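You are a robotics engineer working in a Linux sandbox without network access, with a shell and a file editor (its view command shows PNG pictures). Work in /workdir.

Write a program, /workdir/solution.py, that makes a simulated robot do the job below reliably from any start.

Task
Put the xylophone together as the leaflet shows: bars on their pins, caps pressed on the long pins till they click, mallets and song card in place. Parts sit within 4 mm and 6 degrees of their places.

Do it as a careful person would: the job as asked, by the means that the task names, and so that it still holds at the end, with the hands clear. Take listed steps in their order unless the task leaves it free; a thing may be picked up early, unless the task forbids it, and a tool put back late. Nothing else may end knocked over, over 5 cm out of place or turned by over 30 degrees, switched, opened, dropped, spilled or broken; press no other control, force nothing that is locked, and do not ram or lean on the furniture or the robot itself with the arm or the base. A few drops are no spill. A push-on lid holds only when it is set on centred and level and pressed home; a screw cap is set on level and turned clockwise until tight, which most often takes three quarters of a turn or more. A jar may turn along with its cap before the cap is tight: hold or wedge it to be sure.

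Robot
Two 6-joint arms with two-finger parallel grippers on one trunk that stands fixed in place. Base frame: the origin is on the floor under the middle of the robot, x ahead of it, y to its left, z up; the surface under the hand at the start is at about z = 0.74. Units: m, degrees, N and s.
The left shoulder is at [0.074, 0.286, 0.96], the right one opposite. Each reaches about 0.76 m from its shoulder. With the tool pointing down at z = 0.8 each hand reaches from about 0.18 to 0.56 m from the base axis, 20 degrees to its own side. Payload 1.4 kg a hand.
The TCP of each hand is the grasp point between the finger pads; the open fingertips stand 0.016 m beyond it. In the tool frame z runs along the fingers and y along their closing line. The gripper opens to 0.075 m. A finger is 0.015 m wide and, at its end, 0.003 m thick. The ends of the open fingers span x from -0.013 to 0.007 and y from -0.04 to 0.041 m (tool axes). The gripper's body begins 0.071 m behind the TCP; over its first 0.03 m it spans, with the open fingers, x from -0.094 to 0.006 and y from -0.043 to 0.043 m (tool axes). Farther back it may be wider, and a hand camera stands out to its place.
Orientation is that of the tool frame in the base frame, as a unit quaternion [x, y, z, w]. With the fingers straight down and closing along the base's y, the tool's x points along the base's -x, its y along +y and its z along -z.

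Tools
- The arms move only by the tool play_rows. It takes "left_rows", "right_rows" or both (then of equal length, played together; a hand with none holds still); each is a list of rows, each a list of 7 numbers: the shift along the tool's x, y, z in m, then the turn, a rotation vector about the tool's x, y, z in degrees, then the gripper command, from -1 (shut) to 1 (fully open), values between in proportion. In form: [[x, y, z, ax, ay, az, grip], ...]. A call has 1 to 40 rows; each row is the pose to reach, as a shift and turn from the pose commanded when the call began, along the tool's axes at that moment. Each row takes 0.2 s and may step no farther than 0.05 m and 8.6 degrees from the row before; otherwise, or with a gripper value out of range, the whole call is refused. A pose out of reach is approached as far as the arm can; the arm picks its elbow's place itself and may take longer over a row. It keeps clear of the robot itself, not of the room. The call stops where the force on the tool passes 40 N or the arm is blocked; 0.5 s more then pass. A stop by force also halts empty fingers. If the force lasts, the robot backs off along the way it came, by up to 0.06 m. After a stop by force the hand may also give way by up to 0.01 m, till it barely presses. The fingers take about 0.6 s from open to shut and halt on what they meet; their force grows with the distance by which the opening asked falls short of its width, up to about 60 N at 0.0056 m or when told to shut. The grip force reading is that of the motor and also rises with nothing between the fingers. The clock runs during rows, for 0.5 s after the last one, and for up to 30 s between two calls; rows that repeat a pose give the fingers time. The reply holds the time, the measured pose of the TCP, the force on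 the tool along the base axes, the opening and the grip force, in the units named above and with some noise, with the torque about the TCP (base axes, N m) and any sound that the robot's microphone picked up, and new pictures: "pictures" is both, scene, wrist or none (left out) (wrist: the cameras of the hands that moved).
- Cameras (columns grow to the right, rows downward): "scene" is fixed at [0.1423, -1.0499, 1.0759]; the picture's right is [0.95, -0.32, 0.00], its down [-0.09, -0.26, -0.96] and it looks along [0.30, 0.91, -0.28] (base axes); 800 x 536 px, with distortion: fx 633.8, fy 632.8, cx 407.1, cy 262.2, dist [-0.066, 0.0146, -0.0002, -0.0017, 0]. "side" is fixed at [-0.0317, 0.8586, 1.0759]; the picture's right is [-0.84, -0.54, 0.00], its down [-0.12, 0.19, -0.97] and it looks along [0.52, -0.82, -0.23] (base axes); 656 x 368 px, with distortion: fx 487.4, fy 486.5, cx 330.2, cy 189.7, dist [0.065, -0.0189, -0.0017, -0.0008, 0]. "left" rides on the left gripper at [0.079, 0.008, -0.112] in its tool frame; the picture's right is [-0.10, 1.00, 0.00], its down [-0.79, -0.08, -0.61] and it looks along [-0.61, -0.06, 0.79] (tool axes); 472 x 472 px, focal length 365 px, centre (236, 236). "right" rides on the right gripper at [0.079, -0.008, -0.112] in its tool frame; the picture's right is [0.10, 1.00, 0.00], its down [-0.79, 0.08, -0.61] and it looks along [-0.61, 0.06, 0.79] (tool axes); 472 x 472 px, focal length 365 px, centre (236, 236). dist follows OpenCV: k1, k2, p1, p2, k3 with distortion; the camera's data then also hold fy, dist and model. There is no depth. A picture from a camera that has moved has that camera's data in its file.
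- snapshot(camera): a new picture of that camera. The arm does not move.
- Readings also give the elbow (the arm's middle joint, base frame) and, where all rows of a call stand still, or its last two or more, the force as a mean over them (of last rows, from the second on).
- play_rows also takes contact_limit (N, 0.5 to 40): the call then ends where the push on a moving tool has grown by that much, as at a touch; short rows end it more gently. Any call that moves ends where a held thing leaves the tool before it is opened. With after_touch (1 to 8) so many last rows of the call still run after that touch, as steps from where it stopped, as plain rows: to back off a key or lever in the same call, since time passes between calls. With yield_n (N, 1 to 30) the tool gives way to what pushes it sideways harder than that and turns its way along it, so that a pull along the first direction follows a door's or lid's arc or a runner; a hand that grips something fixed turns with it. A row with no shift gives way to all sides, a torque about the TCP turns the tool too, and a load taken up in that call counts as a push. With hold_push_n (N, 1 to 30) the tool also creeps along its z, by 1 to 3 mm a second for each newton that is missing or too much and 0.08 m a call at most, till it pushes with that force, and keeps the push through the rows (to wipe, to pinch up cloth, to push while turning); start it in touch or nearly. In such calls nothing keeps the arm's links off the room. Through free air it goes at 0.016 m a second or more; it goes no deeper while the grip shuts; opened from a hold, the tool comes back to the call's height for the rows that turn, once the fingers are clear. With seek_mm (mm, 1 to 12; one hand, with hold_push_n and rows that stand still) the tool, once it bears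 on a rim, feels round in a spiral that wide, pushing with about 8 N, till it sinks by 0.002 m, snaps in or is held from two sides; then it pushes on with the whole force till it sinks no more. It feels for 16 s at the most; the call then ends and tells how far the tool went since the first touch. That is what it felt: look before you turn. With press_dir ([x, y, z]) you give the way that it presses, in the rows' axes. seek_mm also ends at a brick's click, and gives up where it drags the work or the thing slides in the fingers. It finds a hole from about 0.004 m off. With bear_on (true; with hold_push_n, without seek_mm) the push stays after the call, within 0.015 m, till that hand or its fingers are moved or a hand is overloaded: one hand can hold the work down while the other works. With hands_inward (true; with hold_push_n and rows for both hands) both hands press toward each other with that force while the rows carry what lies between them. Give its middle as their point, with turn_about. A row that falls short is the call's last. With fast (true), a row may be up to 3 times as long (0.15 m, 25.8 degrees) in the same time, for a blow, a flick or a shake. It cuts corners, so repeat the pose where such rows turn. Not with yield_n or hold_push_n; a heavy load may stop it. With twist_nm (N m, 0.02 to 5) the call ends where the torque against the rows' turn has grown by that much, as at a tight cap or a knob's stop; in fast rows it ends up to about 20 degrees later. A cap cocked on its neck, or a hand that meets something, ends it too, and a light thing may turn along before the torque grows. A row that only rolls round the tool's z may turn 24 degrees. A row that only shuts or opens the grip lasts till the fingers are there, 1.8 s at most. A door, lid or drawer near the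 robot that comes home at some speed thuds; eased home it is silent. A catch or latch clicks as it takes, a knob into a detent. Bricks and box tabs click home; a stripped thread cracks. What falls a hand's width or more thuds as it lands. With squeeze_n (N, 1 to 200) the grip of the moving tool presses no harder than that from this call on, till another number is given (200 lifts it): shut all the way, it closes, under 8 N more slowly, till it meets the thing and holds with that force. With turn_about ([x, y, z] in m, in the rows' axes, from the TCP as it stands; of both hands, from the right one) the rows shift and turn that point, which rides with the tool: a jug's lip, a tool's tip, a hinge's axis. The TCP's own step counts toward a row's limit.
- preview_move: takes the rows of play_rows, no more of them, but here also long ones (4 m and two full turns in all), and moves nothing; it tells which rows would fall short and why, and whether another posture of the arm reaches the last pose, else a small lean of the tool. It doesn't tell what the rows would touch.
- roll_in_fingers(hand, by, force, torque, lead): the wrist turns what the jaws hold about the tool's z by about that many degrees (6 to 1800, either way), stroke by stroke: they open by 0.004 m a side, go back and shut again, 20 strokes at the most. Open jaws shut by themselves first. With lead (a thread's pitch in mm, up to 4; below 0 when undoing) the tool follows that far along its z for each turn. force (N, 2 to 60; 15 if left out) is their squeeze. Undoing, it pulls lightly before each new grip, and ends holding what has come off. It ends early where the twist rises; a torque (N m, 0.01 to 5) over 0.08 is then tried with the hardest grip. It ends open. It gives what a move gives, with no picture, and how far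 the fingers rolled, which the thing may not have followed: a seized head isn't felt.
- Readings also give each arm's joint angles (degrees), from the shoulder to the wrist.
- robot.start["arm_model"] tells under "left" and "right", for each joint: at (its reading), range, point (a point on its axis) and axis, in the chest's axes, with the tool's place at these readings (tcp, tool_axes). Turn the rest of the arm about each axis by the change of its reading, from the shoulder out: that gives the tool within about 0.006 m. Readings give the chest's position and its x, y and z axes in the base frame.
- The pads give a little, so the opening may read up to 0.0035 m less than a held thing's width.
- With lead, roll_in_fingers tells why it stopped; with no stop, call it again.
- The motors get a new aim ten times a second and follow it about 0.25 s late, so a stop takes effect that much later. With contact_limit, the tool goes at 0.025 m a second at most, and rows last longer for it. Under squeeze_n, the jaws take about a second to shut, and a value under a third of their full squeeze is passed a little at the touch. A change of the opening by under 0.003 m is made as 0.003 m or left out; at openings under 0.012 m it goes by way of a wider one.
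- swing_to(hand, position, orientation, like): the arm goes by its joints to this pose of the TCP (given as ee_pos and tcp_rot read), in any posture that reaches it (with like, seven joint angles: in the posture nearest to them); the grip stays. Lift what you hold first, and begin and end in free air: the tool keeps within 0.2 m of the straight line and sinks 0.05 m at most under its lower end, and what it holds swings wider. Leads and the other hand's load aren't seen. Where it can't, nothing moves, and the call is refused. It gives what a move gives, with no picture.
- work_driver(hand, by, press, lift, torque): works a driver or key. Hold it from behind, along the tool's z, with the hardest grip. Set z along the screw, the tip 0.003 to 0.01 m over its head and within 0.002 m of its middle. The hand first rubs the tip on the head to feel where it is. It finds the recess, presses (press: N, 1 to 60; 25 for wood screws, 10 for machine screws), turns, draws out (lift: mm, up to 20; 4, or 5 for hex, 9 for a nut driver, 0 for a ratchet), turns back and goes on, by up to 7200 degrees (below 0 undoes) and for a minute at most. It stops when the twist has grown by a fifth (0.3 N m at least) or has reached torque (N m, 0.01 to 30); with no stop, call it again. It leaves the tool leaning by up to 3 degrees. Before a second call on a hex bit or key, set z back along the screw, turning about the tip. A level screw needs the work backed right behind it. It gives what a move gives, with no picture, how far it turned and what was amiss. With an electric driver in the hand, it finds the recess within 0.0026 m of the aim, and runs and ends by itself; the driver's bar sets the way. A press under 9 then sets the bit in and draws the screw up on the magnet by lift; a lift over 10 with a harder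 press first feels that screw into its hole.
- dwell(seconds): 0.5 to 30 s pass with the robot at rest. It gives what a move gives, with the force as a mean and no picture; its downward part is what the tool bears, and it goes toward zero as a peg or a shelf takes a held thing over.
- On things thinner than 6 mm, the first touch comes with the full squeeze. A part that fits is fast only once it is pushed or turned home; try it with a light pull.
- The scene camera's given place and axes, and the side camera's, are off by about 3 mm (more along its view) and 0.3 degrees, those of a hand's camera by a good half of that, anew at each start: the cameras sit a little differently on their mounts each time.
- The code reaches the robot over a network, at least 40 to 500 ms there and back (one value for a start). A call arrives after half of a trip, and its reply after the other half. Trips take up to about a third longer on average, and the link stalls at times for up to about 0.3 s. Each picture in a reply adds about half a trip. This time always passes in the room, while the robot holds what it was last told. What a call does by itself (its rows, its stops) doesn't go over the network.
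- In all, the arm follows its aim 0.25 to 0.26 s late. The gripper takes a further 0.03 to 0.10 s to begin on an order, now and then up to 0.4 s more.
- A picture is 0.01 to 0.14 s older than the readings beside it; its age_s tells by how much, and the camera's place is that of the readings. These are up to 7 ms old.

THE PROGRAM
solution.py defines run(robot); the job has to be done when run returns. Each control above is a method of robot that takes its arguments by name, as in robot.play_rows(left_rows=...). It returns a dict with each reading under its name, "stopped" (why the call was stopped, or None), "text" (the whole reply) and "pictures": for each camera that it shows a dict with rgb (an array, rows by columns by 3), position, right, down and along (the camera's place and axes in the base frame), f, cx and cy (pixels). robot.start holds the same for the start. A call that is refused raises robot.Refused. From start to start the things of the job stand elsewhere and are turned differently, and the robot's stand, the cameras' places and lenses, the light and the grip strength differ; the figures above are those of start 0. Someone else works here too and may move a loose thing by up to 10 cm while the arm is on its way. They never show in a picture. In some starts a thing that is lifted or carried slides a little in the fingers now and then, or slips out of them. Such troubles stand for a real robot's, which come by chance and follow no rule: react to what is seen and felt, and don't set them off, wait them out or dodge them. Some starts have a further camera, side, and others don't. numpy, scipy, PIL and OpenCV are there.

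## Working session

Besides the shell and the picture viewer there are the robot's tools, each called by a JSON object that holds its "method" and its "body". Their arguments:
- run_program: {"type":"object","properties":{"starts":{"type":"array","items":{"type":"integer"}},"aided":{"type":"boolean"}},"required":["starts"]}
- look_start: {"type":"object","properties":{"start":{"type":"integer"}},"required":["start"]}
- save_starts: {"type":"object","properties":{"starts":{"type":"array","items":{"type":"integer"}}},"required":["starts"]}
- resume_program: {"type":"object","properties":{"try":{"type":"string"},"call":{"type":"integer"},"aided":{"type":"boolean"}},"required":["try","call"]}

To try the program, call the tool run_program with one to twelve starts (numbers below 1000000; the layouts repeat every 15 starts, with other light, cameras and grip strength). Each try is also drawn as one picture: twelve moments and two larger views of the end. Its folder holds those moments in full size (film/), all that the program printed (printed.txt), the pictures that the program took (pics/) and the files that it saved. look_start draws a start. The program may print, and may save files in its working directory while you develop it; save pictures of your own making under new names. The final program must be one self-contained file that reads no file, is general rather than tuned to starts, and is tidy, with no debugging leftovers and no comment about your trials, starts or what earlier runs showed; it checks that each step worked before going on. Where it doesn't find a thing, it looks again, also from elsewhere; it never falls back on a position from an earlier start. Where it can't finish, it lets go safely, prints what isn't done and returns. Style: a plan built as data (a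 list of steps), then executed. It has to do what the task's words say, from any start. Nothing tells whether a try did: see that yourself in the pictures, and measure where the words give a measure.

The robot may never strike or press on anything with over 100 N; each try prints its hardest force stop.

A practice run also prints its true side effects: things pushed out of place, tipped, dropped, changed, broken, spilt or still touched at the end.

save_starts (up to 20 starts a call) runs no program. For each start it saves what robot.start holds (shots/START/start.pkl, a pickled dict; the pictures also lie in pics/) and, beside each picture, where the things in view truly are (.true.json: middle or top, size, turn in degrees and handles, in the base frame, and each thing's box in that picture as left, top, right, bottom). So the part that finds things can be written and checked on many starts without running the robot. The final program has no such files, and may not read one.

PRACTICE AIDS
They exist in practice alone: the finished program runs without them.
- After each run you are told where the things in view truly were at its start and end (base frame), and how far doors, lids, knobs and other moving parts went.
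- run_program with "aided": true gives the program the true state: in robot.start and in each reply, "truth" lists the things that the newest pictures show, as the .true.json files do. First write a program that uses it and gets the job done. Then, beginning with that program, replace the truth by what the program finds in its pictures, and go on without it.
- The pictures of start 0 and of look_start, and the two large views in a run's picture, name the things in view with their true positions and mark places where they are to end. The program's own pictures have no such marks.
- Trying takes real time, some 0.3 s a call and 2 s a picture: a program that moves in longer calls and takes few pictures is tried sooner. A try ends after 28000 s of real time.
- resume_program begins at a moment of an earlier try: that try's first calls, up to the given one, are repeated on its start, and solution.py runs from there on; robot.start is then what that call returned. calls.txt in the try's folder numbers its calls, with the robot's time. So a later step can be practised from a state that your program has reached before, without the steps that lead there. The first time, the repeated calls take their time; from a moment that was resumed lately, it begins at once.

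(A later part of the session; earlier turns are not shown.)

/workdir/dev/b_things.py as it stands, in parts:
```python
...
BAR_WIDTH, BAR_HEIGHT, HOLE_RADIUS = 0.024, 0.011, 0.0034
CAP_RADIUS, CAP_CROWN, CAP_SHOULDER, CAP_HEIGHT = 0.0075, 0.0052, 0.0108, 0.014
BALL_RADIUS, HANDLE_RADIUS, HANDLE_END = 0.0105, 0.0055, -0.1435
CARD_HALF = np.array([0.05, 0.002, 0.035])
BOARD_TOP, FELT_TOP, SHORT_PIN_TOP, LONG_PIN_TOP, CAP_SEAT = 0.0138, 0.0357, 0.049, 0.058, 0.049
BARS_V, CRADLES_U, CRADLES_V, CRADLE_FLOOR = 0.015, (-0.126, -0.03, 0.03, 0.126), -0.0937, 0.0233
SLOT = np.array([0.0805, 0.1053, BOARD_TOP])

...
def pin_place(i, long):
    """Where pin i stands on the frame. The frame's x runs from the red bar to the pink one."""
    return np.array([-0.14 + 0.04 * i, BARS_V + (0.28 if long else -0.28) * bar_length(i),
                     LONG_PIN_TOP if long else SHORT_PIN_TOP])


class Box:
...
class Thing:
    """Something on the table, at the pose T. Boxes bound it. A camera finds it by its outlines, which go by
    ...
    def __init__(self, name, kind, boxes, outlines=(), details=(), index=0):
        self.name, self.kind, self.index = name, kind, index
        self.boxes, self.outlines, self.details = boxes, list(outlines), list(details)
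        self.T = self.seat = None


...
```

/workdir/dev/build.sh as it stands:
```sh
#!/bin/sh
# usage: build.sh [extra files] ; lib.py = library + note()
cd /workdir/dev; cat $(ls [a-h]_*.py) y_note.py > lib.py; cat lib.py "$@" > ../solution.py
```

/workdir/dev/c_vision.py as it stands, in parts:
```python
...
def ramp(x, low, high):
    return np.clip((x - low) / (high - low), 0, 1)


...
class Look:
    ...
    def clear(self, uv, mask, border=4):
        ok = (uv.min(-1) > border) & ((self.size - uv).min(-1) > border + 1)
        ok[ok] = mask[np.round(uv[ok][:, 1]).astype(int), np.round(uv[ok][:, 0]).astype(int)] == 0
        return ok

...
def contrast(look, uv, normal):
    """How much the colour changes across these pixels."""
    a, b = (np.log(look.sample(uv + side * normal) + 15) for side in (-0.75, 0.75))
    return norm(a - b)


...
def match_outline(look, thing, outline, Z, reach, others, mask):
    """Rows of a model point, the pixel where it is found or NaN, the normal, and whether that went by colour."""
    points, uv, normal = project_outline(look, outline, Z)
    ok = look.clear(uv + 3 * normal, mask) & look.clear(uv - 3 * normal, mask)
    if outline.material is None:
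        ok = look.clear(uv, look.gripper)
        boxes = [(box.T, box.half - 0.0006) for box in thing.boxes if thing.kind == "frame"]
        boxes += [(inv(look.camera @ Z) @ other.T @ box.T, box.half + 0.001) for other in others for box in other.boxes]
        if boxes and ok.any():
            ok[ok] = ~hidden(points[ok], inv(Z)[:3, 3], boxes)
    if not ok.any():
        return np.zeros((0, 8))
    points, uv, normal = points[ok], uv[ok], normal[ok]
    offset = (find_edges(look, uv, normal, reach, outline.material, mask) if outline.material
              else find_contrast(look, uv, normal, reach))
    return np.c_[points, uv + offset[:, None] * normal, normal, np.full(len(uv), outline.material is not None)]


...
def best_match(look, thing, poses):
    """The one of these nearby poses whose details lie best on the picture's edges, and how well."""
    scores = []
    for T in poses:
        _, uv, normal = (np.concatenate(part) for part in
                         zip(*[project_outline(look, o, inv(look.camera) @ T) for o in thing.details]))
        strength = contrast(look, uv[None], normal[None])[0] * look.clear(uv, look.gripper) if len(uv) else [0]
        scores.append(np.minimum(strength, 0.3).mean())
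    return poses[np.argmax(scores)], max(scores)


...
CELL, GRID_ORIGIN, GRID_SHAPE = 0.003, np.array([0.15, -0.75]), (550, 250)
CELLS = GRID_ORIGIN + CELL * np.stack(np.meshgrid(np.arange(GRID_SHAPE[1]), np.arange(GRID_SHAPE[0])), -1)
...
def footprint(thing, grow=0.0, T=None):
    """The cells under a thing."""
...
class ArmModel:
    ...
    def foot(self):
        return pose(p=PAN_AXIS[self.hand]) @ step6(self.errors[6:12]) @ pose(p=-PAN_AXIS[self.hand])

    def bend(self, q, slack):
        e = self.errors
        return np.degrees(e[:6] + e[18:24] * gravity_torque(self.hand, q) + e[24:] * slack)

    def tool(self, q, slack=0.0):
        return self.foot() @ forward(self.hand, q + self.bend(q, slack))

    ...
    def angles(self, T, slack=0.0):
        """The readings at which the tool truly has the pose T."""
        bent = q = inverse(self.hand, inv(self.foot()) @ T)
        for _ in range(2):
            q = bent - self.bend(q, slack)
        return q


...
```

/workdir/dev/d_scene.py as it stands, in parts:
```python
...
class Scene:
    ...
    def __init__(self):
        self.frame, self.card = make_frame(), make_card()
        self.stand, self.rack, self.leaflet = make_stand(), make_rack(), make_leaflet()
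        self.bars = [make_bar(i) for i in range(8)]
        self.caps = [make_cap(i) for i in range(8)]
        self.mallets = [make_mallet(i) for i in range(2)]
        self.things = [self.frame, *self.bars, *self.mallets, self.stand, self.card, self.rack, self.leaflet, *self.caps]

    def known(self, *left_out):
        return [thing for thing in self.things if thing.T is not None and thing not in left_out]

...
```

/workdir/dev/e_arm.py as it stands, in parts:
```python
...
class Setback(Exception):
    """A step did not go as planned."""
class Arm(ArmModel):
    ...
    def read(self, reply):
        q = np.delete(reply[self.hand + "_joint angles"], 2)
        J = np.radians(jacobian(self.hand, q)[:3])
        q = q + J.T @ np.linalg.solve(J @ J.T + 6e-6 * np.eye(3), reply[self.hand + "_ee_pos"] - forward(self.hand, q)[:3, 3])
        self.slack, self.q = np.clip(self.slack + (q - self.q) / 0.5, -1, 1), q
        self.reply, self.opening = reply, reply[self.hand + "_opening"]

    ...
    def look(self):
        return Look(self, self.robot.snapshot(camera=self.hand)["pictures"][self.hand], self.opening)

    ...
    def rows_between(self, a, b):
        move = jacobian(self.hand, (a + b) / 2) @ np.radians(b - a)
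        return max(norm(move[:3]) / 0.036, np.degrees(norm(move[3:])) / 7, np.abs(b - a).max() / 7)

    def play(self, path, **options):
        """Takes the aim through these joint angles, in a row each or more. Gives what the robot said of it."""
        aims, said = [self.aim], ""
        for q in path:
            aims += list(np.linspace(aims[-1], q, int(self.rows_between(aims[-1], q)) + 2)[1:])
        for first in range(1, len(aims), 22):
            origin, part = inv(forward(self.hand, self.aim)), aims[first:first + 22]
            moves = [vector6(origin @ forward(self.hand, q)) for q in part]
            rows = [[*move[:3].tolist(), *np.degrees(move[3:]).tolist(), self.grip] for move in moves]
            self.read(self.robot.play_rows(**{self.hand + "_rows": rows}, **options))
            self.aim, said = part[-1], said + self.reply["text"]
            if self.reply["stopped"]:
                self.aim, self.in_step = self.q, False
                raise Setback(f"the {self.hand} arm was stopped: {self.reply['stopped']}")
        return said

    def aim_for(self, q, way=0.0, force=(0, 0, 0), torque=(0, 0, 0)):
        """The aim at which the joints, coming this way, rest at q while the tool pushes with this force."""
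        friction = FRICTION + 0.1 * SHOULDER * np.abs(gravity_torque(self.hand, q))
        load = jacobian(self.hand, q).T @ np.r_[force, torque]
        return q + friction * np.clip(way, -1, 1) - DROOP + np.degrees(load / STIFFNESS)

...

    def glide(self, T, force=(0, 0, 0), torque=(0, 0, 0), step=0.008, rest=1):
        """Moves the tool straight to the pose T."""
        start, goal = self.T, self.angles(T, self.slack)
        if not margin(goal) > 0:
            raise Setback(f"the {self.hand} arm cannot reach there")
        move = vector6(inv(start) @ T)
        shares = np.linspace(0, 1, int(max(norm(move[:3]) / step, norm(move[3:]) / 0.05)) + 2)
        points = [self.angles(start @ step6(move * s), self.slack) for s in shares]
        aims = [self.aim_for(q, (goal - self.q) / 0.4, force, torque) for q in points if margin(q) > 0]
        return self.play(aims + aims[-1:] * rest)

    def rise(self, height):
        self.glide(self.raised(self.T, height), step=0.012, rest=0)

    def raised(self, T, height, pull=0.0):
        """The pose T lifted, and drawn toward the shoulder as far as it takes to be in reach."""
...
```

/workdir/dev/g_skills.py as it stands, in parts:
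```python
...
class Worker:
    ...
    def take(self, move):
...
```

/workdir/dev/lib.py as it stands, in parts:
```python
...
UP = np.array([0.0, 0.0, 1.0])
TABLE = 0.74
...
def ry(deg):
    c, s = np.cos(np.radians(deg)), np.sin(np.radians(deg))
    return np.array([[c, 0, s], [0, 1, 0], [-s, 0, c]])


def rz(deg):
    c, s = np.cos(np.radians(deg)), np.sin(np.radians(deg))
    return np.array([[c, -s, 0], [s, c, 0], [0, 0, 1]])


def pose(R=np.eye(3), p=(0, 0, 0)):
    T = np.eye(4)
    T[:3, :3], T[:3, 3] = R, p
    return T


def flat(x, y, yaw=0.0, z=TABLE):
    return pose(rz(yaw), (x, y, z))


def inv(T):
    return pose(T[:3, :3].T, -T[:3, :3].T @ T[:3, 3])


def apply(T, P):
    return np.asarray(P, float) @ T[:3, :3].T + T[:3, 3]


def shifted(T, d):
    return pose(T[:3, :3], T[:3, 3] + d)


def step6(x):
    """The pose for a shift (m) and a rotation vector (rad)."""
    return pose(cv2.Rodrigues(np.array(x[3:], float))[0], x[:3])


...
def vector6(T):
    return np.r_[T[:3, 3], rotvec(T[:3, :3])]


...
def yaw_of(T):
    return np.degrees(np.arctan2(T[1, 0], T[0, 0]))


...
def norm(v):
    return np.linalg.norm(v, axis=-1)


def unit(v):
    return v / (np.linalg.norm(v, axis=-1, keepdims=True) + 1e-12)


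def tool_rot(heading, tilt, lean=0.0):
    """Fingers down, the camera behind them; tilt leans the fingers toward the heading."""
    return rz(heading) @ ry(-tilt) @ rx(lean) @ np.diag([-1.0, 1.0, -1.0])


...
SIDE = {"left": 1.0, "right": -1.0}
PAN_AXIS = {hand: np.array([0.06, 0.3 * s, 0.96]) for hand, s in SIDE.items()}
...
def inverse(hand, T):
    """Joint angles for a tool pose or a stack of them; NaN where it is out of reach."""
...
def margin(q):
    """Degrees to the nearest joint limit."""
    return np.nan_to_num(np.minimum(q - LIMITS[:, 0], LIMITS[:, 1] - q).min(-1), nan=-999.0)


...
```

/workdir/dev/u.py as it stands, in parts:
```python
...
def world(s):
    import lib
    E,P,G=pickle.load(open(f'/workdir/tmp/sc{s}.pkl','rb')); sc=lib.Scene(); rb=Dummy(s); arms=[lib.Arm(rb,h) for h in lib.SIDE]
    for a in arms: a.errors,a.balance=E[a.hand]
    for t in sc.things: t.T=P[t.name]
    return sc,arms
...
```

View /workdir/tmp/a.png

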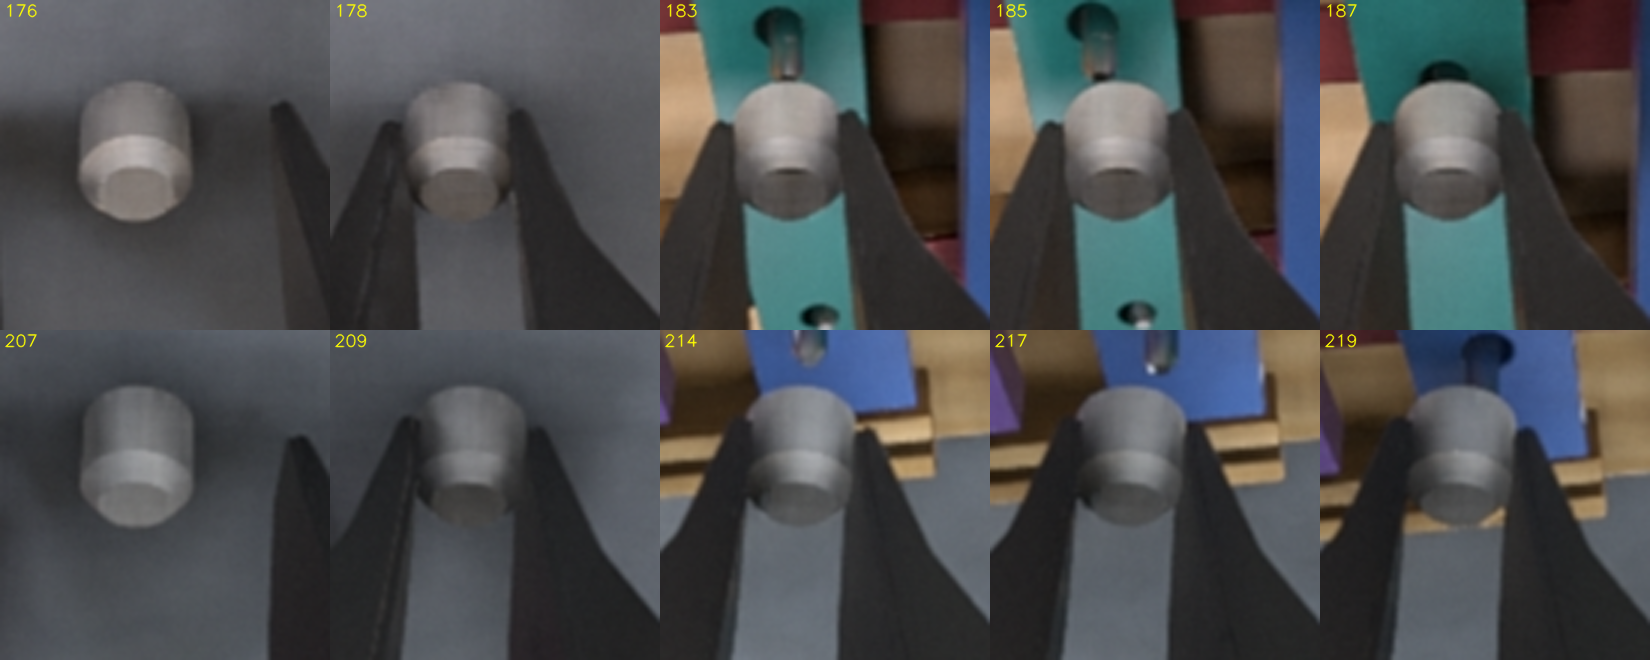

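```bash
cd /workdir/dev; cp f_plan.py ../tmp/f_plan_v1.py; cp g_skills.py ../tmp/g_skills_v1.py
python - <<'E'
import re
def sub(f,a,b):
    s=open(f).read(); assert s.count(a)==1,(f,a,s.count(a)); open(f,'w').write(s.replace(a,b))
sub('b_things.py',"""        self.T = self.seat = None
""","""        self.T = self.seat = self.last_seen = None

    @property
    def loose(self):
        return self.kind in ("bar", "cap", "mallet") and self.seat is None

    def lose(self):
        if self.T is not None:
            self.last_seen, self.T, self.seat = self.T[:3, 3], None, None
""")
sub('c_vision.py',"""        ok = look.clear(uv, look.gripper)
        boxes =""","""        ok = look.clear(uv, look.gripper) | (thing.kind == "cap")
        boxes =""")
sub('c_vision.py',"""        strength = contrast(look, uv[None], normal[None])[0] * look.clear(uv, look.gripper) if len(uv) else [0]
""","""        strength = contrast(look, uv[None], normal[None])[0] if len(uv) else [0]
""")
sub('e_arm.py','''Gives what the robot said of it."""
        aims, said = [self.aim], ""''','''Gives what was heard meanwhile."""
        aims, heard = [self.aim], ""''')
sub('e_arm.py','''self.aim, said = part[-1], said + self.reply["text"]''','''self.aim, heard = part[-1], heard + str(self.reply.get("heard") or "")''')
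sub('e_arm.py',"        return said\n","        return heard\n")
sub('e_arm.py','''    def glide(self, T, force=(0, 0, 0), torque=(0, 0, 0), step=0.008, rest=1):
        """Moves the tool straight to the pose T."""
        start, goal = self.T, self.angles(T, self.slack)
        if not margin(goal) > 0:
            raise Setback(f"the {self.hand} arm cannot reach there")
        move = vector6(inv(start) @ T)
        shares = np.linspace(0, 1, int(max(norm(move[:3]) / step, norm(move[3:]) / 0.05)) + 2)
        points = [self.angles(start @ step6(move * s), self.slack) for s in shares]
        aims = [self.aim_for(q, (goal - self.q) / 0.4, force, torque) for q in points if margin(q) > 0]
        return self.play(aims + aims[-1:] * rest)
''','''    def glide(self, T, force=(0, 0, 0), torque=(0, 0, 0), step=0.008, rest=1):
        """Moves the tool straight to the pose T."""
        start, goal = self.T, self.angles(T, self.slack)
        if not margin(goal) > 0:
            raise Setback(f"the {self.hand} arm cannot reach there")
        move = vector6(inv(start) @ T)
        shares = np.linspace(0, 1, int(max(norm(move[:3]) / step, norm(move[3:]) / 0.05)) + 2)
        points = [self.angles(start @ step6(move * s), self.slack) for s in shares]
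        aims = [self.aim_for(q, (goal - self.q) / 0.4, force, torque) for q in points if margin(q) > 0]
        return self.play(aims + aims[-1:] * rest)

    def grips(self, thing):
        return 0.5 * WIDTH[thing.kind] - 0.0005 < self.opening < WIDTH[thing.kind] + 0.004
''')
E
cat > f_plan.py <<'E'

# ----------------------------------------------------------------------------- planning grasps and paths

WIDTH = {"bar": BAR_WIDTH, "cap": 2 * CAP_RADIUS, "mallet": 2 * HANDLE_RADIUS, "card": 2 * CARD_HALF[1], "frame": 0.014}
TURNS = {kind: np.array([pose(rz(a)) for a in range(0, 360, step)])
         for kind, step in (("bar", 180), ("cap", 15), ("mallet", 360), ("card", 180), ("frame", 360))}
SIDE_GAPS = (0.012, 0.008, 0.0045)
PARK = {hand: pose(tool_rot(30 * s, 0), (0.27, 0.45 * s, 0.98)) for hand, s in SIDE.items()}
TRUNK = Thing("trunk", "fixture", [Box((0, 0, 0.826), (0.166, 0.434, 0.031)), Box((0, 0, 1.2), (0.07, 0.07, 0.4))]
              + [Box(p - 0.03 * UP, (0.06, 0.06, 0.09)) for p in PAN_AXIS.values()])
TRUNK.T = np.eye(4)


def hand_spheres(opening):
    """Spheres, as centre and radius in the tool frame, that stand for the fingers, the gripper and the wrist."""
    rows = [(0.088, 0, -0.122, 0.021), (0.055, 0, -0.115, 0.018), (0.025, 0, -0.11, 0.018)]
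    rows += [(-0.044, 0, z, 0.045) for z in (-0.12, -0.16, -0.2, -0.24)]
    rows += [(x, y, -0.08, 0.018) for x in np.linspace(-0.078, -0.01, 4) for y in (-0.03, 0, 0.03)]
    for z in (0.016, 0.011, 0.005, -0.002, -0.01, -0.02, -0.03, -0.041, -0.052):
        back = np.interp(z, (-0.052, -0.03, 0.016), (-0.094, -0.05, -0.006))
        thick = np.interp(z, (-0.06, -0.008, 0.016), (0.029, 0.008, 0.003))
        rows += [(x, s * (opening / 2 + y), z, 0) for x in np.linspace(back, 0.006, 3 + (z < 0) + (z < -0.025))
                 for y in (0, thick) for s in (-1, 1)]
    return np.array(rows, float)


def thing_spheres(thing, T=np.eye(4)):
    """Points all over a thing, as spheres without radius; of the frame, over its board."""
    points = [apply(box.T, np.stack(np.meshgrid(*[np.linspace(-h, h, int(h / 0.005) + 2) for h in box.half]), -1).reshape(-1, 3))
              for box in thing.boxes[:1 if thing.kind == "frame" else None]]
    return np.pad(apply(T, np.concatenate(points)), ((0, 0), (0, 1)))


def gaps(spheres, poses, things, limit=0.025):
    """The distance, up to the limit, from the spheres in each pose to each thing and, last, to the table."""
    P = np.einsum("nij,mj->nmi", poses[:, :3, :3], spheres[:, :3]) + poses[:, None, :3, 3]
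    result = np.full((len(poses), len(things) + 1), limit)
    result[:, -1] = np.minimum((P[..., 2] - spheres[:, 3]).min(1) - TABLE, limit)
    low, high = (P - spheres[:, 3:]).min(1), (P + spheres[:, 3:]).max(1)
    for k, thing in enumerate(things):
        corners = apply(thing.T, np.concatenate([box.corners for box in thing.boxes]))
        least, most = corners.min(0) - limit, corners.max(0) + limit
        rows = np.flatnonzero(((high > least) & (low < most)).all(1))
        n, m = np.nonzero(((P[rows] + spheres[:, 3:] > least) & (P[rows] - spheres[:, 3:] < most)).all(-1))
        if len(n):
            local = apply(inv(thing.T), P[rows[n], m])
            np.minimum.at(result[:, k], rows[n], np.min([box.distance(local) for box in thing.boxes], 0) - spheres[m, 3])
    return result


def lifted(poses, heights):
    """The poses at each of these heights above themselves."""
    return np.concatenate([poses + np.outer((0, 0, h, 0), (0, 0, 0, 1)) for h in heights])


def fingertip_pose(point, heading, tilt):
    """The tool pose whose lowest fingertip edge is as high as the point, with the middle of the pads over it."""
    R = tool_rot(heading, tilt)
    middle = R @ (0.006 * tilt / 45, 0, 0.016)
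    lowest = min((R @ (x, 0, 0.016))[2] for x in (-0.006, 0.006))
    return pose(R, np.array(point) - (middle[0], middle[1], lowest))


def lowest_tip(R):
    """The lowest point of the shut fingertips, in the tool frame."""
    corners = np.array([(x, y, 0.016) for x in (-0.006, 0.006) for y in (-0.003, 0.003)])
    return corners[corners @ R[2] < (corners @ R[2]).min() + 0.0005].mean(0)


class Grasps:
    """The ways to hold a thing: tool poses in its axes, how awkward each is, and which suit fine work."""

    def __init__(self, thing):
        if thing.kind == "bar":
            spots = [((x * thing.boxes[0].half[0], 0, 0.0015), 0, 2 * x * x) for x in (0, -0.3, 0.3, -0.6, 0.6, -0.88, 0.88)]
        elif thing.kind == "cap":
            spots = [((0, 0, 0.0025), 0, 0)]
        elif thing.kind == "mallet":
            spots = [((x, 0, -0.004), heading, 200 * (x + 0.065) ** 2) for heading in (0, 180)
                     for x in (-0.033, -0.05, -0.065, -0.08, -0.1, -0.13)]
        elif thing.kind == "card":
            spots = [((x, 0, 0.048), 0, 400 * x * x) for x in (0, -0.02, 0.02, -0.038, 0.038)]
        else:
            spots = [(apply(rail.T, (u, 0, -0.003)), yaw_of(rail.T) + heading, 0) for rail in thing.boxes[1:3]
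                     for u in np.linspace(-0.12, 0.12, 7) for heading in (0, 180)]
            spots += [((u, CRADLES_V, 0.017), heading, 0) for u in CRADLES_U for heading in (-90, 90)]
        rows = [(fingertip_pose(point, heading, tilt), cost + ((tilt - 8) / 25) ** 2, tilt)
                for point, heading, cost in spots for tilt in (-20, -10, 0, 10, 20, 30, 38, 45, 51)]
        self.poses, self.cost, tilt = map(np.array, zip(*rows))
        self.fine_cost = np.where((tilt <= 30) & (self.cost < 2), self.cost, np.inf)


class Move:
    """One carry: the arm takes the thing, turned by turn, with the tool at grasp, and brings it to the goal."""

    def __init__(self, arm, thing, grasp, turn, goal, openings, cost):
        self.arm, self.thing, self.grasp, self.turn, self.goal = arm, thing, grasp, turn, goal
        self.openings, self.cost = openings, cost


class Stroke:
    """The shut fingertips draw a thing over the table: the tool goes through poses, and the thing along its path."""

    def __init__(self, arm, thing, poses, path, hooked):
        self.arm, self.thing, self.poses, self.path, self.hooked = arm, thing, poses, path, hooked


def ways_to_draw(thing, inward):
    """Paths on which a thing can be drawn inward, each with the places for the fingertip, and whether it hooks.

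    Hooked from behind one end, a long thing swings about the other. Pressed on from above, a thing slides along.
    """
    T, along, ways = thing.T, unit(thing.T[:3, 0] * (1, 1, 0)), []
    box = thing.boxes[-1]
    ends = [apply(T @ box.T, (s * (box.half[0] - 0.015), 0, 0)) for s in (-1, 1)]
    for end, pivot in (ends, ends[::-1]) if thing.kind != "cap" else ():
        across = unit(np.cross(UP, end - pivot))
        sense = np.sign(across @ inward)
        tips = [(end - sense * across * (box.half[1] + d)) * (1, 1, 0) + TABLE * UP for d in (0.012, 0.018, 0.026)]
        ways += [([pose(rz(sense * a), pivot) @ pose(p=-pivot) @ T for a in range(0, last + 1, 10)], tips, True)
                 for last in (30, 40, 50, 60, 70)]
    top = UP * box.half[2]
    tips = ([apply(T, (0, 0, CAP_HEIGHT)) - 0.009 * inward] if thing.kind == "cap"
            else [p + top + 0.4 * box.half[1] * np.cross(UP, along) * (np.cross(UP, along) @ inward)
                  for p in (np.mean(ends, 0), *ends)])
    for way in [rz(a) @ inward for a in range(-60, 61, 15)]:
        if thing.kind != "mallet" or abs(way @ along) > 0.95:
            ways += [([shifted(T, way * d) for d in np.arange(0, last, 0.01)], tips, False) for last in (0.035, 0.055, 0.085)]
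    return [(np.array(path), tips, hooked) for path, tips, hooked in ways]


class Planner:
    """reserved marks table cells to keep free; home is where the frame is to go, if it has yet to."""

    def __init__(self, scene, arms):
        self.scene, self.arms, self.home = scene, arms, None
        self.grasps = {thing: Grasps(thing) for thing in scene.things if thing.kind in WIDTH}
        self.reserved = np.zeros(GRID_SHAPE, bool)

    def obstacles(self, *left_out):
        return self.scene.known(*left_out) + [TRUNK]

    def goal_of(self, thing, place=None):
        return (self.scene.frame.T if self.home is None else self.home) @ seat_of(thing, place)

    def strain(self, arm, poses):
        """How awkward these tool poses are for an arm; infinite where it cannot take them."""
        q = inverse(arm.hand, inv(arm.foot()) @ poses) - arm.bend(np.array([0, 50, 65, 45, 90, 0.0]), 0.0)
        room, elbow = margin(q), np.nan_to_num(q[..., 2])
        cost = ramp(room, 20, 5) + 3 * ramp(elbow, 65, 30) ** 2 + ((np.nan_to_num(q[..., 4]) - 90) / 60) ** 2
        return np.where((room > 5) & (elbow > 30) & (poses[..., 1, 3] * SIDE[arm.hand] > -0.25), cost, np.inf)

    def reach(self, arm, thing, T):
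        """The strain of each grasp on a thing at T, or at a stack of poses, for each of its like turns."""
        return self.strain(arm, (T[..., None, :, :] @ TURNS[thing.kind])[..., None, :, :] @ self.grasps[thing].poses)

    def room(self, thing, poses, others):
        """For tool poses at a thing: the best opening, and the gaps that it leaves to each obstacle."""
        found = []
        for side in SIDE_GAPS:
            near = gaps(hand_spheres(WIDTH[thing.kind] + 2 * side), lifted(poses, (0, 0.012, 0.03)), others, side)
            near = near.reshape(3, len(poses), -1).min(0)
            near[:, -1] = np.where(near[:, -1] > -0.001, side, near[:, -1])
            found.append(near)
        best = np.argmax(np.min(found, -1) - 1e-6 * np.arange(3)[:, None], 0)
        return WIDTH[thing.kind] + 2 * np.array(SIDE_GAPS)[best], np.array(found)[best, np.arange(len(poses))]

    def options(self, arm, thing, T, others):
        """For each grasp on a thing at T: its cost with the best turn, that turn, and the opening."""
        cost = self.reach(arm, thing, T)
        openings, ok = np.zeros(cost.shape), np.isfinite(cost)
        if ok.any():
            poses = (T @ TURNS[thing.kind])[:, None] @ self.grasps[thing].poses
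            openings[ok], near = self.room(thing, poses[ok], others)
            camera = poses[ok][:, 2] @ (0.088, 0, -0.122, 1) - TABLE
            cost[ok] += np.where((near.min(1) > 0.002) & (camera > 0.027), 3 * ramp(near.min(1), 0.009, 0.002) ** 2, np.inf)
        best = cost.argmin(0)
        return cost.min(0), TURNS[thing.kind][best], openings[best, np.arange(len(best))]

    def lying_on(self, thing):
        loose = [t for t in self.scene.known(thing) if t.loose and thing.kind != "frame"]
        near = gaps(thing_spheres(thing), lifted(thing.T[None], np.arange(0.006, 0.03, 0.003)), loose, 0.001).min(0)
        return [t for t, gap in zip(loose, near) if gap < -0.0025]

    def carry(self, thing, goal, costs):
        """The best single carry to the goal, with these costs for the grasps, or None."""
        others, moves = self.obstacles(thing), []
        for arm in self.arms if not self.lying_on(thing) else ():
            if np.isfinite(self.reach(arm, thing, thing.T).min(0) + self.reach(arm, thing, goal).min(0) + costs).any():
                (take, turn, opening), (put, end, release) = (self.options(arm, thing, T, others) for T in (thing.T, goal))
                k = np.argmin(take + put + costs)
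                moves.append(Move(arm, thing, self.grasps[thing].poses[k], turn[k], goal @ end[k],
                                  (opening[k], release[k]), take[k] + put[k] + costs[k]))
        return min((move for move in moves if np.isfinite(move.cost)), key=lambda move: move.cost, default=None)

    def free_spots(self, thing):
        """Poses in which the thing could lie on the table, and what the lack of room costs at each."""
        taken = self.scene.taken(self.obstacles(thing)) | self.reserved
        room = cv2.distanceTransform(np.uint8(~taken), cv2.DIST_L2, 5) * CELL
        lying = pose(ry(-2), (0.066, 0, BALL_RADIUS)) if thing.kind == "mallet" else np.eye(4)
        yaws = {"bar": range(0, 180, 30), "mallet": range(0, 360, 30)}.get(thing.kind, (0,))
        spots = np.array([flat(x, y, yaw) @ lying for x in np.arange(0.24, 0.6, 0.025)
                          for y in np.arange(-0.4, 0.63, 0.025) for yaw in yaws])
        points = np.einsum("nij,mj->nmi", spots[:, :2, :3], thing_spheres(thing)[:, :3]) + spots[:, None, :2, 3]
        cells = np.clip(np.round((points - GRID_ORIGIN) / CELL).astype(int), 0, np.array(GRID_SHAPE[::-1]) - 1)
        room = room[cells[..., 1], cells[..., 0]].min(1)
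        ok = (room > 0.012) & (points[..., 1].min(1) > -0.43) & (points[..., 0].min(1) > 0.19)
        return spots[ok], 3 * ramp(room[ok], 0.045, 0.012) ** 2

    def relay(self, thing, goal):
        """A carry to a free spot from which one more carry takes the thing to its goal, or None."""
        grasps, (spots, cramp) = self.grasps[thing], self.free_spots(thing)
        first, second = [], []
        for arm in self.arms:
            there = self.reach(arm, thing, spots).min(1)
            first.append((there + grasps.cost + self.options(arm, thing, thing.T, self.obstacles(thing))[0]).min(1))
            second.append((there + grasps.fine_cost + self.options(arm, thing, goal, self.obstacles(thing))[0]).min(1))
        cost = np.min(first, 0) + np.minimum(np.min(second, 0), 20) + cramp + 2 * norm(spots[:, :2, 3] - thing.T[:2, 3])
        moves = (self.carry(thing, spots[k], grasps.cost) for k in np.argsort(cost)[:12] if np.isfinite(cost[k]))
        return next(filter(None, moves), None)

    def hardness(self, thing, T, others):
        """How hard it is to take a thing at T; where that cannot be done, it grows with the distance."""
        cost = min((self.options(arm, thing, T, others)[0] + self.grasps[thing].cost).min() for arm in self.arms)
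        nearest = min(norm((apply(T, thing.boxes[-1].corners) - foot)[:, :2]).min() for foot in PAN_AXIS.values())
        return min(cost, 100 * nearest)

    def rake(self, thing, others):
        """A stroke that makes a thing easier to take and keeps clear of the others, or None."""
        arm = min(self.arms, key=lambda arm: norm(PAN_AXIS[arm.hand] - thing.T[:3, 3]))
        inward = unit((PAN_AXIS[arm.hand] - thing.T[:3, 3]) * (1, 1, 0))
        fixed, body, hand = [t for t in others if not t.loose], thing_spheres(thing), hand_spheres(0)
        now, ways = self.hardness(thing, thing.T, fixed), []
        for path, tips, hooked in ways_to_draw(thing, inward):
            near = gaps(body, path, others, 0.015)[:, :-1]
            if (near >= np.minimum(near[0] - 0.001, 0.008)).all():
                then = self.hardness(thing, path[-1], fixed)
                ways += [(then + 0.15 * len(path) + 100 * (0.015 - near[-1].min()), path, tips, hooked)] * int(then < now - 2)
        bearing = np.degrees(np.arctan2(-inward[1], -inward[0]))
        shapes = [(tool_rot(bearing + turn, tilt) @ rz(roll), abs(turn) / 50 + tilt / 30 + abs(roll) / 60)
                  for turn in (0, -25, 25) for tilt in (20, 32, 43, 50, 58, 65) for roll in (0, -40, 40, -70, 70)]
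        for _, path, tips, hooked in sorted(ways, key=lambda way: way[0]):
            poses = np.array([[pose(R, apply(T @ inv(path[0]), tip) - R @ lowest_tip(R)) for T in path]
                              for tip in tips for R, _ in shapes])
            cost = self.strain(arm, poses).max(1) + np.tile([cost for _, cost in shapes], len(tips))
            for k in np.argsort(cost)[:np.isfinite(cost).sum()]:
                if (gaps(hand, poses[k], others)[:, :-1].min() > 0.006 and gaps(hand[hand[:, 2] < -0.04], poses[k], []).min() > 0.007
                        and (not hooked or gaps(hand, poses[k, :1], [thing])[0, 0] > 0.003)):
                    return Stroke(arm, thing, poses[k], path, hooked)
        return None

    def advance(self, thing, goal, waiting=()):
        """The next move toward having a thing where one carry takes it to its goal. What is in the way goes first."""
        others = self.obstacles(thing)
        loose = [t for t in others if t.loose and t not in waiting]
        fixed = [t for t in others if t not in loose]
        needed, in_the_way = footprint(thing, 0.04), self.lying_on(thing)
        if not in_the_way:
            move = thing.loose and self.relay(thing, goal)
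            if move:
                return move
            found = [(cost[k], thing.T @ turn[k] @ self.grasps[thing].poses[k]) for arm in self.arms
                     for cost, turn, _ in [self.options(arm, thing, thing.T, fixed)]
                     for k in [np.argmin(cost + self.grasps[thing].cost)] if np.isfinite(cost[k])]
            if found:
                poses = min(found, key=lambda pair: pair[0])[1][None]
                near = gaps(hand_spheres(WIDTH[thing.kind] + 0.016), poses, loose).min(0)
            else:
                stroke = thing.loose and self.rake(thing, fixed)
                if not stroke:
                    return None
                near = np.minimum(gaps(hand_spheres(0), stroke.poses, loose), gaps(thing_spheres(thing), stroke.path, loose)).min(0)
                if near[:-1].min(initial=1) > 0.008:
                    return stroke
                poses, needed = stroke.poses, np.any([footprint(thing, 0.02, T) for T in stroke.path], 0)
            for T in poses:
                needed |= norm(CELLS - apply(T, (0.04, 0, -0.06))[:2]) < 0.08
            in_the_way = [loose[k] for k in np.argsort(near[:-1]) if near[k] <= 0.008]
        before, self.reserved = self.reserved, self.reserved | needed
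        moves = (self.advance(t, self.goal_of(t), (*waiting, thing)) for t in in_the_way if t not in waiting)
        move = next(filter(None, moves), None)
        self.reserved = before
        return move

    def tow(self, goal):
        """A carry that slides the frame to the goal by a rail or a cradle, pulling as nearly in line as can be."""
        frame = self.scene.frame
        way, places = unit(goal[:3, 3] - frame.T[:3, 3]) @ frame.T[:3, :3], self.grasps[frame].poses[:, :3, 3]
        return self.carry(frame, goal, self.grasps[frame].fine_cost + 30 * np.abs(np.cross(places, way)[:, 2]) - 5 * places @ way)

    def best_home(self):
        """Where the frame should stand for the arms to work on all of it, and the path there."""
        frame, others = self.scene.frame, self.obstacles(self.scene.frame)
        poses = np.array([frame.T] + [pose(frame.T[:3, :3], (x, y, TABLE))
                                      for x in np.arange(0.31, 0.56, 0.02) for y in np.arange(-0.16, 0.3, 0.02)])
        distance = norm(poses[:, :2, 3] - frame.T[:2, 3])
        cost = 25 * distance + 3 * (distance > 0)
        for thing in self.scene.parts:
            if thing.seat is None:
                there = np.array([self.reach(arm, thing, poses @ seat_of(thing)).min(1) + self.grasps[thing].fine_cost
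                                  for arm in self.arms])
                if thing.kind == "card" and thing.T is not None:
                    there += np.array([self.options(arm, thing, thing.T, self.obstacles(thing))[0] for arm in self.arms])[:, None]
                cost += np.minimum(there.min((0, 2)), 25) * (3 if thing.kind == "card" else 1)
        others, best = [t for t in others if t.seat is None], (cost[0], poses[:1])
        loose, board = np.array([t.loose for t in others]), thing_spheres(frame)[::3]
        for k in np.argsort(cost):
            if cost[k] < best[0]:
                path = np.linspace(frame.T, poses[k], int(distance[k] / 0.025) + 2)
                near = gaps(board, path, others)[:, :-1]
                touched = (near < np.minimum(near[0] - 0.002, 0.02)).any(0)
                if not touched[~loose].any() and cost[k] + touched.sum() < best[0] and self.tow(poses[k]):
                    best = (cost[k] + touched.sum(), path)
        return best[1]

    def route(self, arm, goal):
        """The corners, in joint angles, of the lowest path to the goal that keeps well clear of all things."""
        spheres = hand_spheres(max(arm.opening, 0.0375 * (arm.grip + 1)))
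        if arm.held:
            spheres = np.r_[spheres, thing_spheres(arm.held, arm.hold)]
        ends, others, routes = (arm.T, arm.tool(goal)), self.obstacles(arm.held), []
        for level, pull in ((0, 0), (0.82, 0), (0.84, 0), (0.86, 0), (0.89, 0), (0.86, 0.07), (0.89, 0.07), (0.93, 0),
                            (0.93, 0.07), (0.93, 0.15), (0.98, 0.15), (0.95, -0.07)):
            tops = [arm.raised(T, max(level - T[2, 3], 0), 0.0) for T in ends]
            corners = [arm.q] + [arm.angles(T) for T in (tops[0], *(arm.raised(T, 0, pull) for T in tops), tops[1])] + [goal]
            if not margin(np.array(corners[1:-1])).min() > 0:
                continue
            poses = np.array([arm.tool(q) for a, b in zip(corners, corners[1:])
                              for q in np.linspace(a, b, int(2.5 * arm.rows_between(a, b)) + 2)[1:]])
            from_ends = np.min([norm((poses - T)[:, :2, 3]) + 0.1 * norm((poses - T)[:, :3, 0]) for T in ends], 0)
            spare = (gaps(spheres, poses, others).min(1) - np.minimum(0.016, from_ends)).min()
            routes.append((min(spare, 0), -len(routes), corners[1:]))
            if spare >= 0:
                break
        if not routes or max(routes)[0] < -0.012:
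            raise Setback(f"the {arm.hand} arm finds no free path")
        return max(routes)[2]
E
cat >> b_things.py <<'E'


def seat_of(thing, place=None):
    """Where a thing belongs, in the frame's axes. place is the number of a cap's pin or a mallet's cradles."""
    place = thing.index if place is None else place
    if thing.kind == "bar":
        return flat(pin_place(place, True)[0], BARS_V, 90, FELT_TOP)
    if thing.kind == "cap":
        return flat(*pin_place(place, True)[:2], 0, CAP_SEAT)
    if thing.kind == "mallet":
        return flat(0, CRADLES_V, 180 * place, CRADLE_FLOOR + HANDLE_RADIUS) @ pose(p=(BALL_U, 0, 0))
    return pose(p=SLOT)
E
sed -i 's/^SLOT = np.array(\[0.0805, 0.1053, BOARD_TOP\])/SLOT, BALL_U = np.array([0.0805, 0.1053, BOARD_TOP]), 0.155/' b_things.py
sed -i 's/^        self.things = \[self.frame, \*self.bars/        self.parts = [*self.bars, *self.caps, *self.mallets, self.card]\n&/' d_scene.py
./build.sh; cat > ../tmp/t12.py <<'E'
import sys,time; sys.path.insert(0,'/workdir/dev')
from u import *; from lib import *
def do(m,log):
    t=m.thing
    if isinstance(m,Stroke):
        R=m.poses[0]; log.append(f"{'HOOK' if m.hooked else 'PRESS'}({t.name} n{len(m.path)} tilt{np.degrees(np.arccos(-R[2,2])):.0f} {m.arm.hand[0]})"); t.T=m.path[-1]
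    else:
        log.append(f"relay({t.name} {m.arm.hand[0]} {m.cost:.1f})"); t.T=m.goal
for s in map(int,sys.argv[1:]):
    t0=time.time(); sc,arms=world(s); pl=Planner(sc,arms); log=[]
    path=pl.best_home(); log.append(f'home {sc.frame.T[:2,3].round(2)}->{path[-1][:2,3].round(2)} ({time.time()-t0:.0f}s)')
    if len(path)>1:
        pl.home=path[-1]; pl.reserved=np.any([footprint(sc.frame,0.018,T) for T in path],0)
        for _ in range(20):
            way=[t for t in sc.known() if t.loose and (footprint(t)&pl.reserved&~footprint(sc.frame,0.018)).any()]
            if not way: break
            m=next(filter(None,(pl.advance(t,pl.goal_of(t)) for t in way)),None)
            if not m: log.append('STUCK '+way[0].name); break
            do(m,log)
        m=pl.tow(pl.home); log.append(f'tow {m.arm.hand} {m.grasp[:2,3].round(2)} {m.cost:.1f}'); sc.frame.T=pl.home; pl.home=None; pl.reserved[:]=False
    for things,place in [([b],b.index) for b in sc.bars]+[(sc.caps,i) for i in range(8)]+[(sc.mallets,i) for i in range(2)]+[([sc.card],0)]:
        for _ in range(10):
            free=[t for t in things if t.seat is None]
            ms=[m for m in (pl.carry(t,pl.goal_of(t,place),pl.grasps[t].fine_cost) for t in free) if m]
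            if ms:
                m=min(ms,key=lambda m:m.cost); m.thing.T=m.goal; m.thing.seat=inv(sc.frame.T)@m.goal
                log.append(f'{m.thing.name.split()[0][:4]}{place}:{m.arm.hand[0]}{m.cost:.1f}/{np.degrees(np.arccos(-(m.goal@m.grasp)[2,2])):.0f}'); break
            m=next(filter(None,(pl.advance(t,pl.goal_of(t,place)) for t in free)),None)
            if not m: log.append('STUCK '+free[0].name); break
            do(m,log)
        else: log.append('LOOP')
    print(s,f'[{time.time()-t0:.0f}s]',' '.join(log),flush=True)
E
cd ..; (python tmp/t12.py 0 1 2 3 4 5 6 7 > tmp/o1.txt 2>&1 &  python tmp/t12.py 8 9 10 11 12 13 14 > tmp/o2.txt 2>&1; wait); cat tmp/o1.txt tmp/o2.txt
```

```text
0 [11s] home [ 0.56 -0.  ]->[0.37 0.04] (3s) relay(yellow bar l 0.2) relay(cap 3 l 0.0) relay(cap 7 r 0.0) relay(cap 8 r 0.0) tow left [-0.04 -0.02] 2.3 red0:l0.1/10 oran1:r2.3/30 yell2:l1.3/10 gree3:r1.3/10 teal4:l1.3/0 relay(mallet 2 r 5.1) blue5:r2.2/30 purp6:l1.5/20 relay(mallet 1 r 0.0) pink7:r1.3/10 cap0:l0.2/10 cap1:l0.3/10 cap2:l0.4/20 cap3:r0.5/20 cap4:r0.2/10 cap5:r0.2/10 cap6:r0.5/20 cap7:r1.0/30 mall0:r0.0/10 mall1:l1.1/10 song0:l1.1/30
1 [14s] home [0.54 0.  ]->[0.31 0.02] (2s) relay(cap 5 r 0.0) tow right [ 0.03 -0.09] 1.4 red0:l0.5/20 oran1:r2.5/30 yell2:l1.3/10 relay(mallet 1 r 0.3) gree3:r1.3/10 relay(teal bar l 5.9) teal4:l1.3/10 blue5:r1.3/10 purp6:l1.3/10 pink7:r1.5/20 cap0:l0.2/10 cap1:l0.3/10 cap2:l0.3/10 cap3:r0.3/10 cap4:r0.3/10 cap5:r0.3/10 cap6:l1.6/30 PRESS(cap 1 n9 tilt58 r) cap7:r1.9/30 mall0:r0.4/10 relay(mallet 2 r 1.0) mall1:r3.6/10 song0:l0.4/20
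2 [13s] home [0.54 0.16]->[0.43 0.16] (1s) relay(cap 5 l 0.0) relay(cap 7 l 0.0) tow left [-0.   -0.02] -0.0 relay(cap 1 l 0.8) HOOK(red bar n8 tilt50 l) red0:l1.1/30 relay(orange bar r 0.5) oran1:l1.3/10 yell2:l1.5/10 relay(green bar r 0.9) gree3:l1.3/10 teal4:l1.3/0 blue5:r3.3/20 purp6:l1.3/10 pink7:r1.6/20 cap0:l0.2/10 cap1:l0.3/10 cap2:l0.3/10 cap3:l0.3/10 cap4:l0.3/10 cap5:l0.3/10 cap6:l1.1/30 cap7:r0.6/20 mall0:r0.1/10 mall1:r1.9/30 song0:l2.2/30
3 [11s] home [0.49 0.22]->[0.41 0.22] (2s) tow left [-0.12 -0.03] -0.1 red0:l0.0/10 relay(mallet 1 r 1.7) oran1:r2.6/30 yell2:l1.9/20 gree3:l4.1/20 teal4:l1.3/10 relay(blue bar r 3.8) blue5:l1.3/10 HOOK(purple bar n7 tilt50 l) relay(purple bar l 4.0) purp6:l1.3/10 pink7:l1.4/10 cap0:l0.2/10 cap1:l0.3/10 cap2:l0.3/10 cap3:l0.6/20 cap4:l1.4/30 relay(cap 1 r 0.0) cap5:l0.2/10 relay(cap 6 r 0.0) cap6:l0.2/10 relay(cap 8 r 0.8) cap7:l0.4/10 mall0:l0.1/10 mall1:r0.4/10 song0:l0.4/20
4 [12s] home [0.51 0.25]->[0.39 0.24] (1s) relay(cap 7 l 0.0) tow left [ 0.12 -0.01] 0.2 red0:l0.4/20 oran1:l1.7/20 yell2:l1.3/10 gree3:l1.8/10 teal4:l2.7/30 relay(mallet 2 r 0.5) blue5:r2.3/30 purp6:l1.7/20 relay(pink bar r 3.8) pink7:l1.3/10 cap0:l0.4/10 cap1:l0.3/10 cap2:l0.3/10 cap3:l0.3/10 cap4:l0.5/0 cap5:l0.5/20 cap6:r0.8/20 cap7:l1.0/20 mall0:l0.0/10 mall1:l0.1/10 STUCK song card
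5 [13s] home [0.52 0.06]->[0.39 0.06] (2s) relay(cap 6 r 0.0) relay(cap 8 l 0.0) tow left [-0.   -0.02] 0.3 red0:l0.0/10 oran1:r5.3/30 yell2:l1.3/10 gree3:r1.7/20 teal4:l1.6/20 relay(cap 2 r 0.3) HOOK(blue bar n8 tilt43 r) blue5:r1.9/20 purp6:l1.5/20 pink7:r1.3/10 cap0:l0.2/10 cap1:l0.3/10 cap2:l0.3/10 cap3:l0.4/20 cap4:r0.5/20 cap5:r0.2/10 cap6:l1.1/30 cap7:r3.1/30 mall0:r0.0/10 relay(mallet 1 r 1.6) mall1:r0.3/10 song0:l1.4/30
6 [12s] home [0.55 0.2 ]->[0.47 0.22] (2s) relay(cap 8 l 0.0) tow left [-0.03 -0.1 ] -0.0 relay(red bar l 3.8) red0:l0.0/10 oran1:l2.5/30 yell2:l1.7/20 gree3:l4.9/30 teal4:l1.2/10 HOOK(blue bar n4 tilt43 r) relay(blue bar r 5.7) blue5:l1.3/10 purp6:l1.3/10 pink7:r3.0/30 cap0:l0.2/10 cap1:l0.3/10 cap2:l0.3/10 cap3:l0.3/10 cap4:l0.5/20 cap5:l1.3/30 cap6:r4.4/30 cap7:r1.5/30 mall0:r0.3/20 relay(mallet 1 r 0.9) mall1:l0.0/10 STUCK song card
7 [14s] home [0.53 0.08]->[0.39 0.12] (2s) relay(yellow bar l 0.3) relay(cap 7 l 0.0) relay(cap 8 r 0.2) tow left [-0.03 -0.1 ] -0.4 red0:l0.0/10 relay(orange bar r 0.0) oran1:l2.5/30 yell2:l1.3/10 relay(green bar r 1.8) gree3:l1.6/20 PRESS(teal bar n9 tilt50 l) relay(teal bar l 2.7) teal4:l1.3/10 relay(blue bar r 5.1) blue5:r1.5/10 purp6:l1.3/10 relay(mallet 1 r 0.0) pink7:r1.3/10 cap0:l0.2/10 cap1:l0.3/10 cap2:l0.3/10 cap3:l0.3/10 cap4:l0.4/10 cap5:r0.5/20 cap6:r0.3/10 relay(cap 2 l 3.2) cap7:l0.5/20 mall0:r0.0/10 mall1:r0.6/20 song0:l0.5/20
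8 [13s] home [0.53 0.09]->[0.39 0.1 ] (2s) relay(yellow bar l 0.0) relay(cap 8 r 0.0) tow left [-0.   -0.02] 0.1 red0:l0.2/20 relay(mallet 2 r 7.6) relay(orange bar r 4.3) relay(orange bar r 0.0) oran1:l1.6/20 yell2:l1.3/10 gree3:r2.1/20 teal4:l3.9/30 relay(mallet 1 r 0.0) blue5:r1.4/10 purp6:l1.3/10 pink7:r1.8/20 cap0:l0.2/10 cap1:l0.3/10 cap2:l0.3/10 cap3:l0.3/10 cap4:l1.0/30 cap5:r0.4/20 cap6:r0.2/10 relay(cap 7 r 1.6) cap7:r0.2/10 mall0:r0.0/10 relay(mallet 1 r 0.0) mall1:r0.6/20 song0:l0.7/20
9 [14s] home [0.55 0.13]->[0.45 0.12] (2s) relay(green bar l 0.0) relay(cap 2 l 0.0) tow left [ 0.03 -0.1 ] -0.0 red0:l0.0/10 relay(mallet 2 r 5.5) relay(orange bar r 3.9) oran1:l1.5/20 yell2:l1.3/10 gree3:l1.3/10 PRESS(teal bar n9 tilt65 l) relay(cap 7 l 0.0) HOOK(teal bar n7 tilt50 l) teal4:l4.5/30 relay(mallet 1 r 0.2) blue5:r2.2/20 purp6:l1.8/10 pink7:r2.0/20 cap0:l0.2/10 cap1:l0.3/10 cap2:l0.3/10 cap3:l0.3/10 cap4:r2.2/30 cap5:r1.4/30 relay(cap 1 l 2.2) cap6:l0.5/20 PRESS(cap 8 n9 tilt65 r) relay(cap 8 r 2.6) cap7:r0.4/20 mall0:r0.0/10 mall1:l0.0/10 STUCK song card
10 [10s] home [0.53 0.13]->[0.41 0.12] (1s) relay(cap 7 l 0.0) relay(cap 8 r 0.0) tow left [-0.   -0.02] 0.1 HOOK(red bar n5 tilt50 l) relay(red bar l 2.5) red0:l0.0/10 relay(orange bar r 0.9) oran1:l1.3/10 relay(yellow bar l 4.2) yell2:l1.2/10 gree3:r2.9/30 teal4:l1.3/10 blue5:r2.2/20 purp6:l1.3/10 pink7:r1.5/10 cap0:l0.2/10 cap1:l0.3/10 cap2:l0.3/10 cap3:l0.4/20 cap4:l1.0/20 cap5:r0.8/20 cap6:r0.5/20 cap7:r1.0/30 mall0:r0.0/10 mall1:r5.4/20 song0:l1.8/30
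11 [12s] home [0.36 0.04]->[0.36 0.04] (2s) red0:l1.6/20 relay(mallet 1 r 0.3) HOOK(orange bar n7 tilt50 r) oran1:r4.3/30 HOOK(yellow bar n5 tilt32 l) yell2:l1.7/20 gree3:r1.3/10 teal4:l1.3/10 blue5:r1.6/20 purp6:l2.3/30 pink7:r2.7/30 cap0:r0.6/10 cap1:r0.2/10 cap2:l0.2/10 cap3:r0.4/10 cap4:l0.5/20 cap5:l1.4/30 cap6:l4.1/30 relay(cap 8 r 3.1) cap7:l0.5/20 mall0:r0.0/10 mall1:r0.1/0 song0:l0.9/30
12 [16s] home [0.55 0.15]->[0.41 0.16] (1s) relay(cap 5 l 0.0) relay(cap 7 l 0.0) tow left [-0.   -0.02] 0.0 red0:l0.3/20 relay(cap 3 r 0.9) relay(green bar r 0.0) HOOK(mallet 1 n7 tilt43 r) relay(mallet 1 r 0.7) relay(orange bar r 1.0) oran1:l1.7/20 yell2:l1.5/20 gree3:l1.3/10 teal4:l1.3/10 blue5:r2.4/30 purp6:l1.3/10 pink7:r1.5/20 cap0:l0.2/10 cap1:l0.3/10 cap2:l0.3/10 cap3:l0.3/10 cap4:l0.3/10 cap5:r1.3/30 cap6:r1.3/30 relay(cap 6 r 3.7) cap7:r0.5/20 mall0:r0.0/10 mall1:r2.0/30 song0:l0.8/20
13 [20s] home [ 0.54 -0.01]->[0.35 0.12] (2s) relay(red bar l 0.3) relay(yellow bar l 0.4) relay(purple bar l 0.9) relay(cap 7 l 0.0) relay(cap 8 r 0.0) tow left [-0.13 -0.09] 0.7 red0:l0.0/10 relay(mallet 2 r 0.1) relay(orange bar r 0.1) relay(orange bar r 0.1) relay(orange bar r 0.1) relay(orange bar r 0.1) relay(orange bar r 0.1) relay(orange bar r 0.1) relay(orange bar r 0.1) relay(orange bar r 0.1) relay(orange bar r 0.1) LOOP yell2:l0.0/10 relay(mallet 1 r 1.0) gree3:r2.1/20 teal4:l1.3/10 blue5:r1.4/10 purp6:l1.3/0 pink7:r1.3/10 cap0:l0.0/10 cap1:l0.3/20 cap2:l0.8/20 cap3:l0.7/20 cap4:r0.6/20 cap5:r0.5/10 cap6:r0.2/10 cap7:r0.2/10 mall0:r0.0/10 mall1:l0.3/10 song0:l0.1/10
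14 [12s] home [ 0.54 -0.  ]->[0.35 0.1 ] (4s) relay(yellow bar l 0.8) relay(purple bar l 0.0) relay(cap 7 l 0.0) tow left [-0.03 -0.09] 0.7 red0:l0.3/20 relay(mallet 2 r 5.7) relay(orange bar r 4.8) oran1:l1.5/10 yell2:l1.3/10 relay(green bar r 2.8) gree3:r1.8/20 teal4:l1.8/20 blue5:r1.3/10 purp6:l1.3/10 pink7:r1.3/10 cap0:l0.2/10 cap1:l0.3/10 cap2:l0.3/10 cap3:r1.3/30 cap4:r0.7/20 cap5:r0.3/10 relay(cap 5 l 4.6) cap6:l0.2/10 PRESS(cap 8 n9 tilt65 r) relay(cap 8 r 2.3) cap7:r0.2/10 mall0:r0.0/10 mall1:r0.8/20 song0:l0.0/10
```

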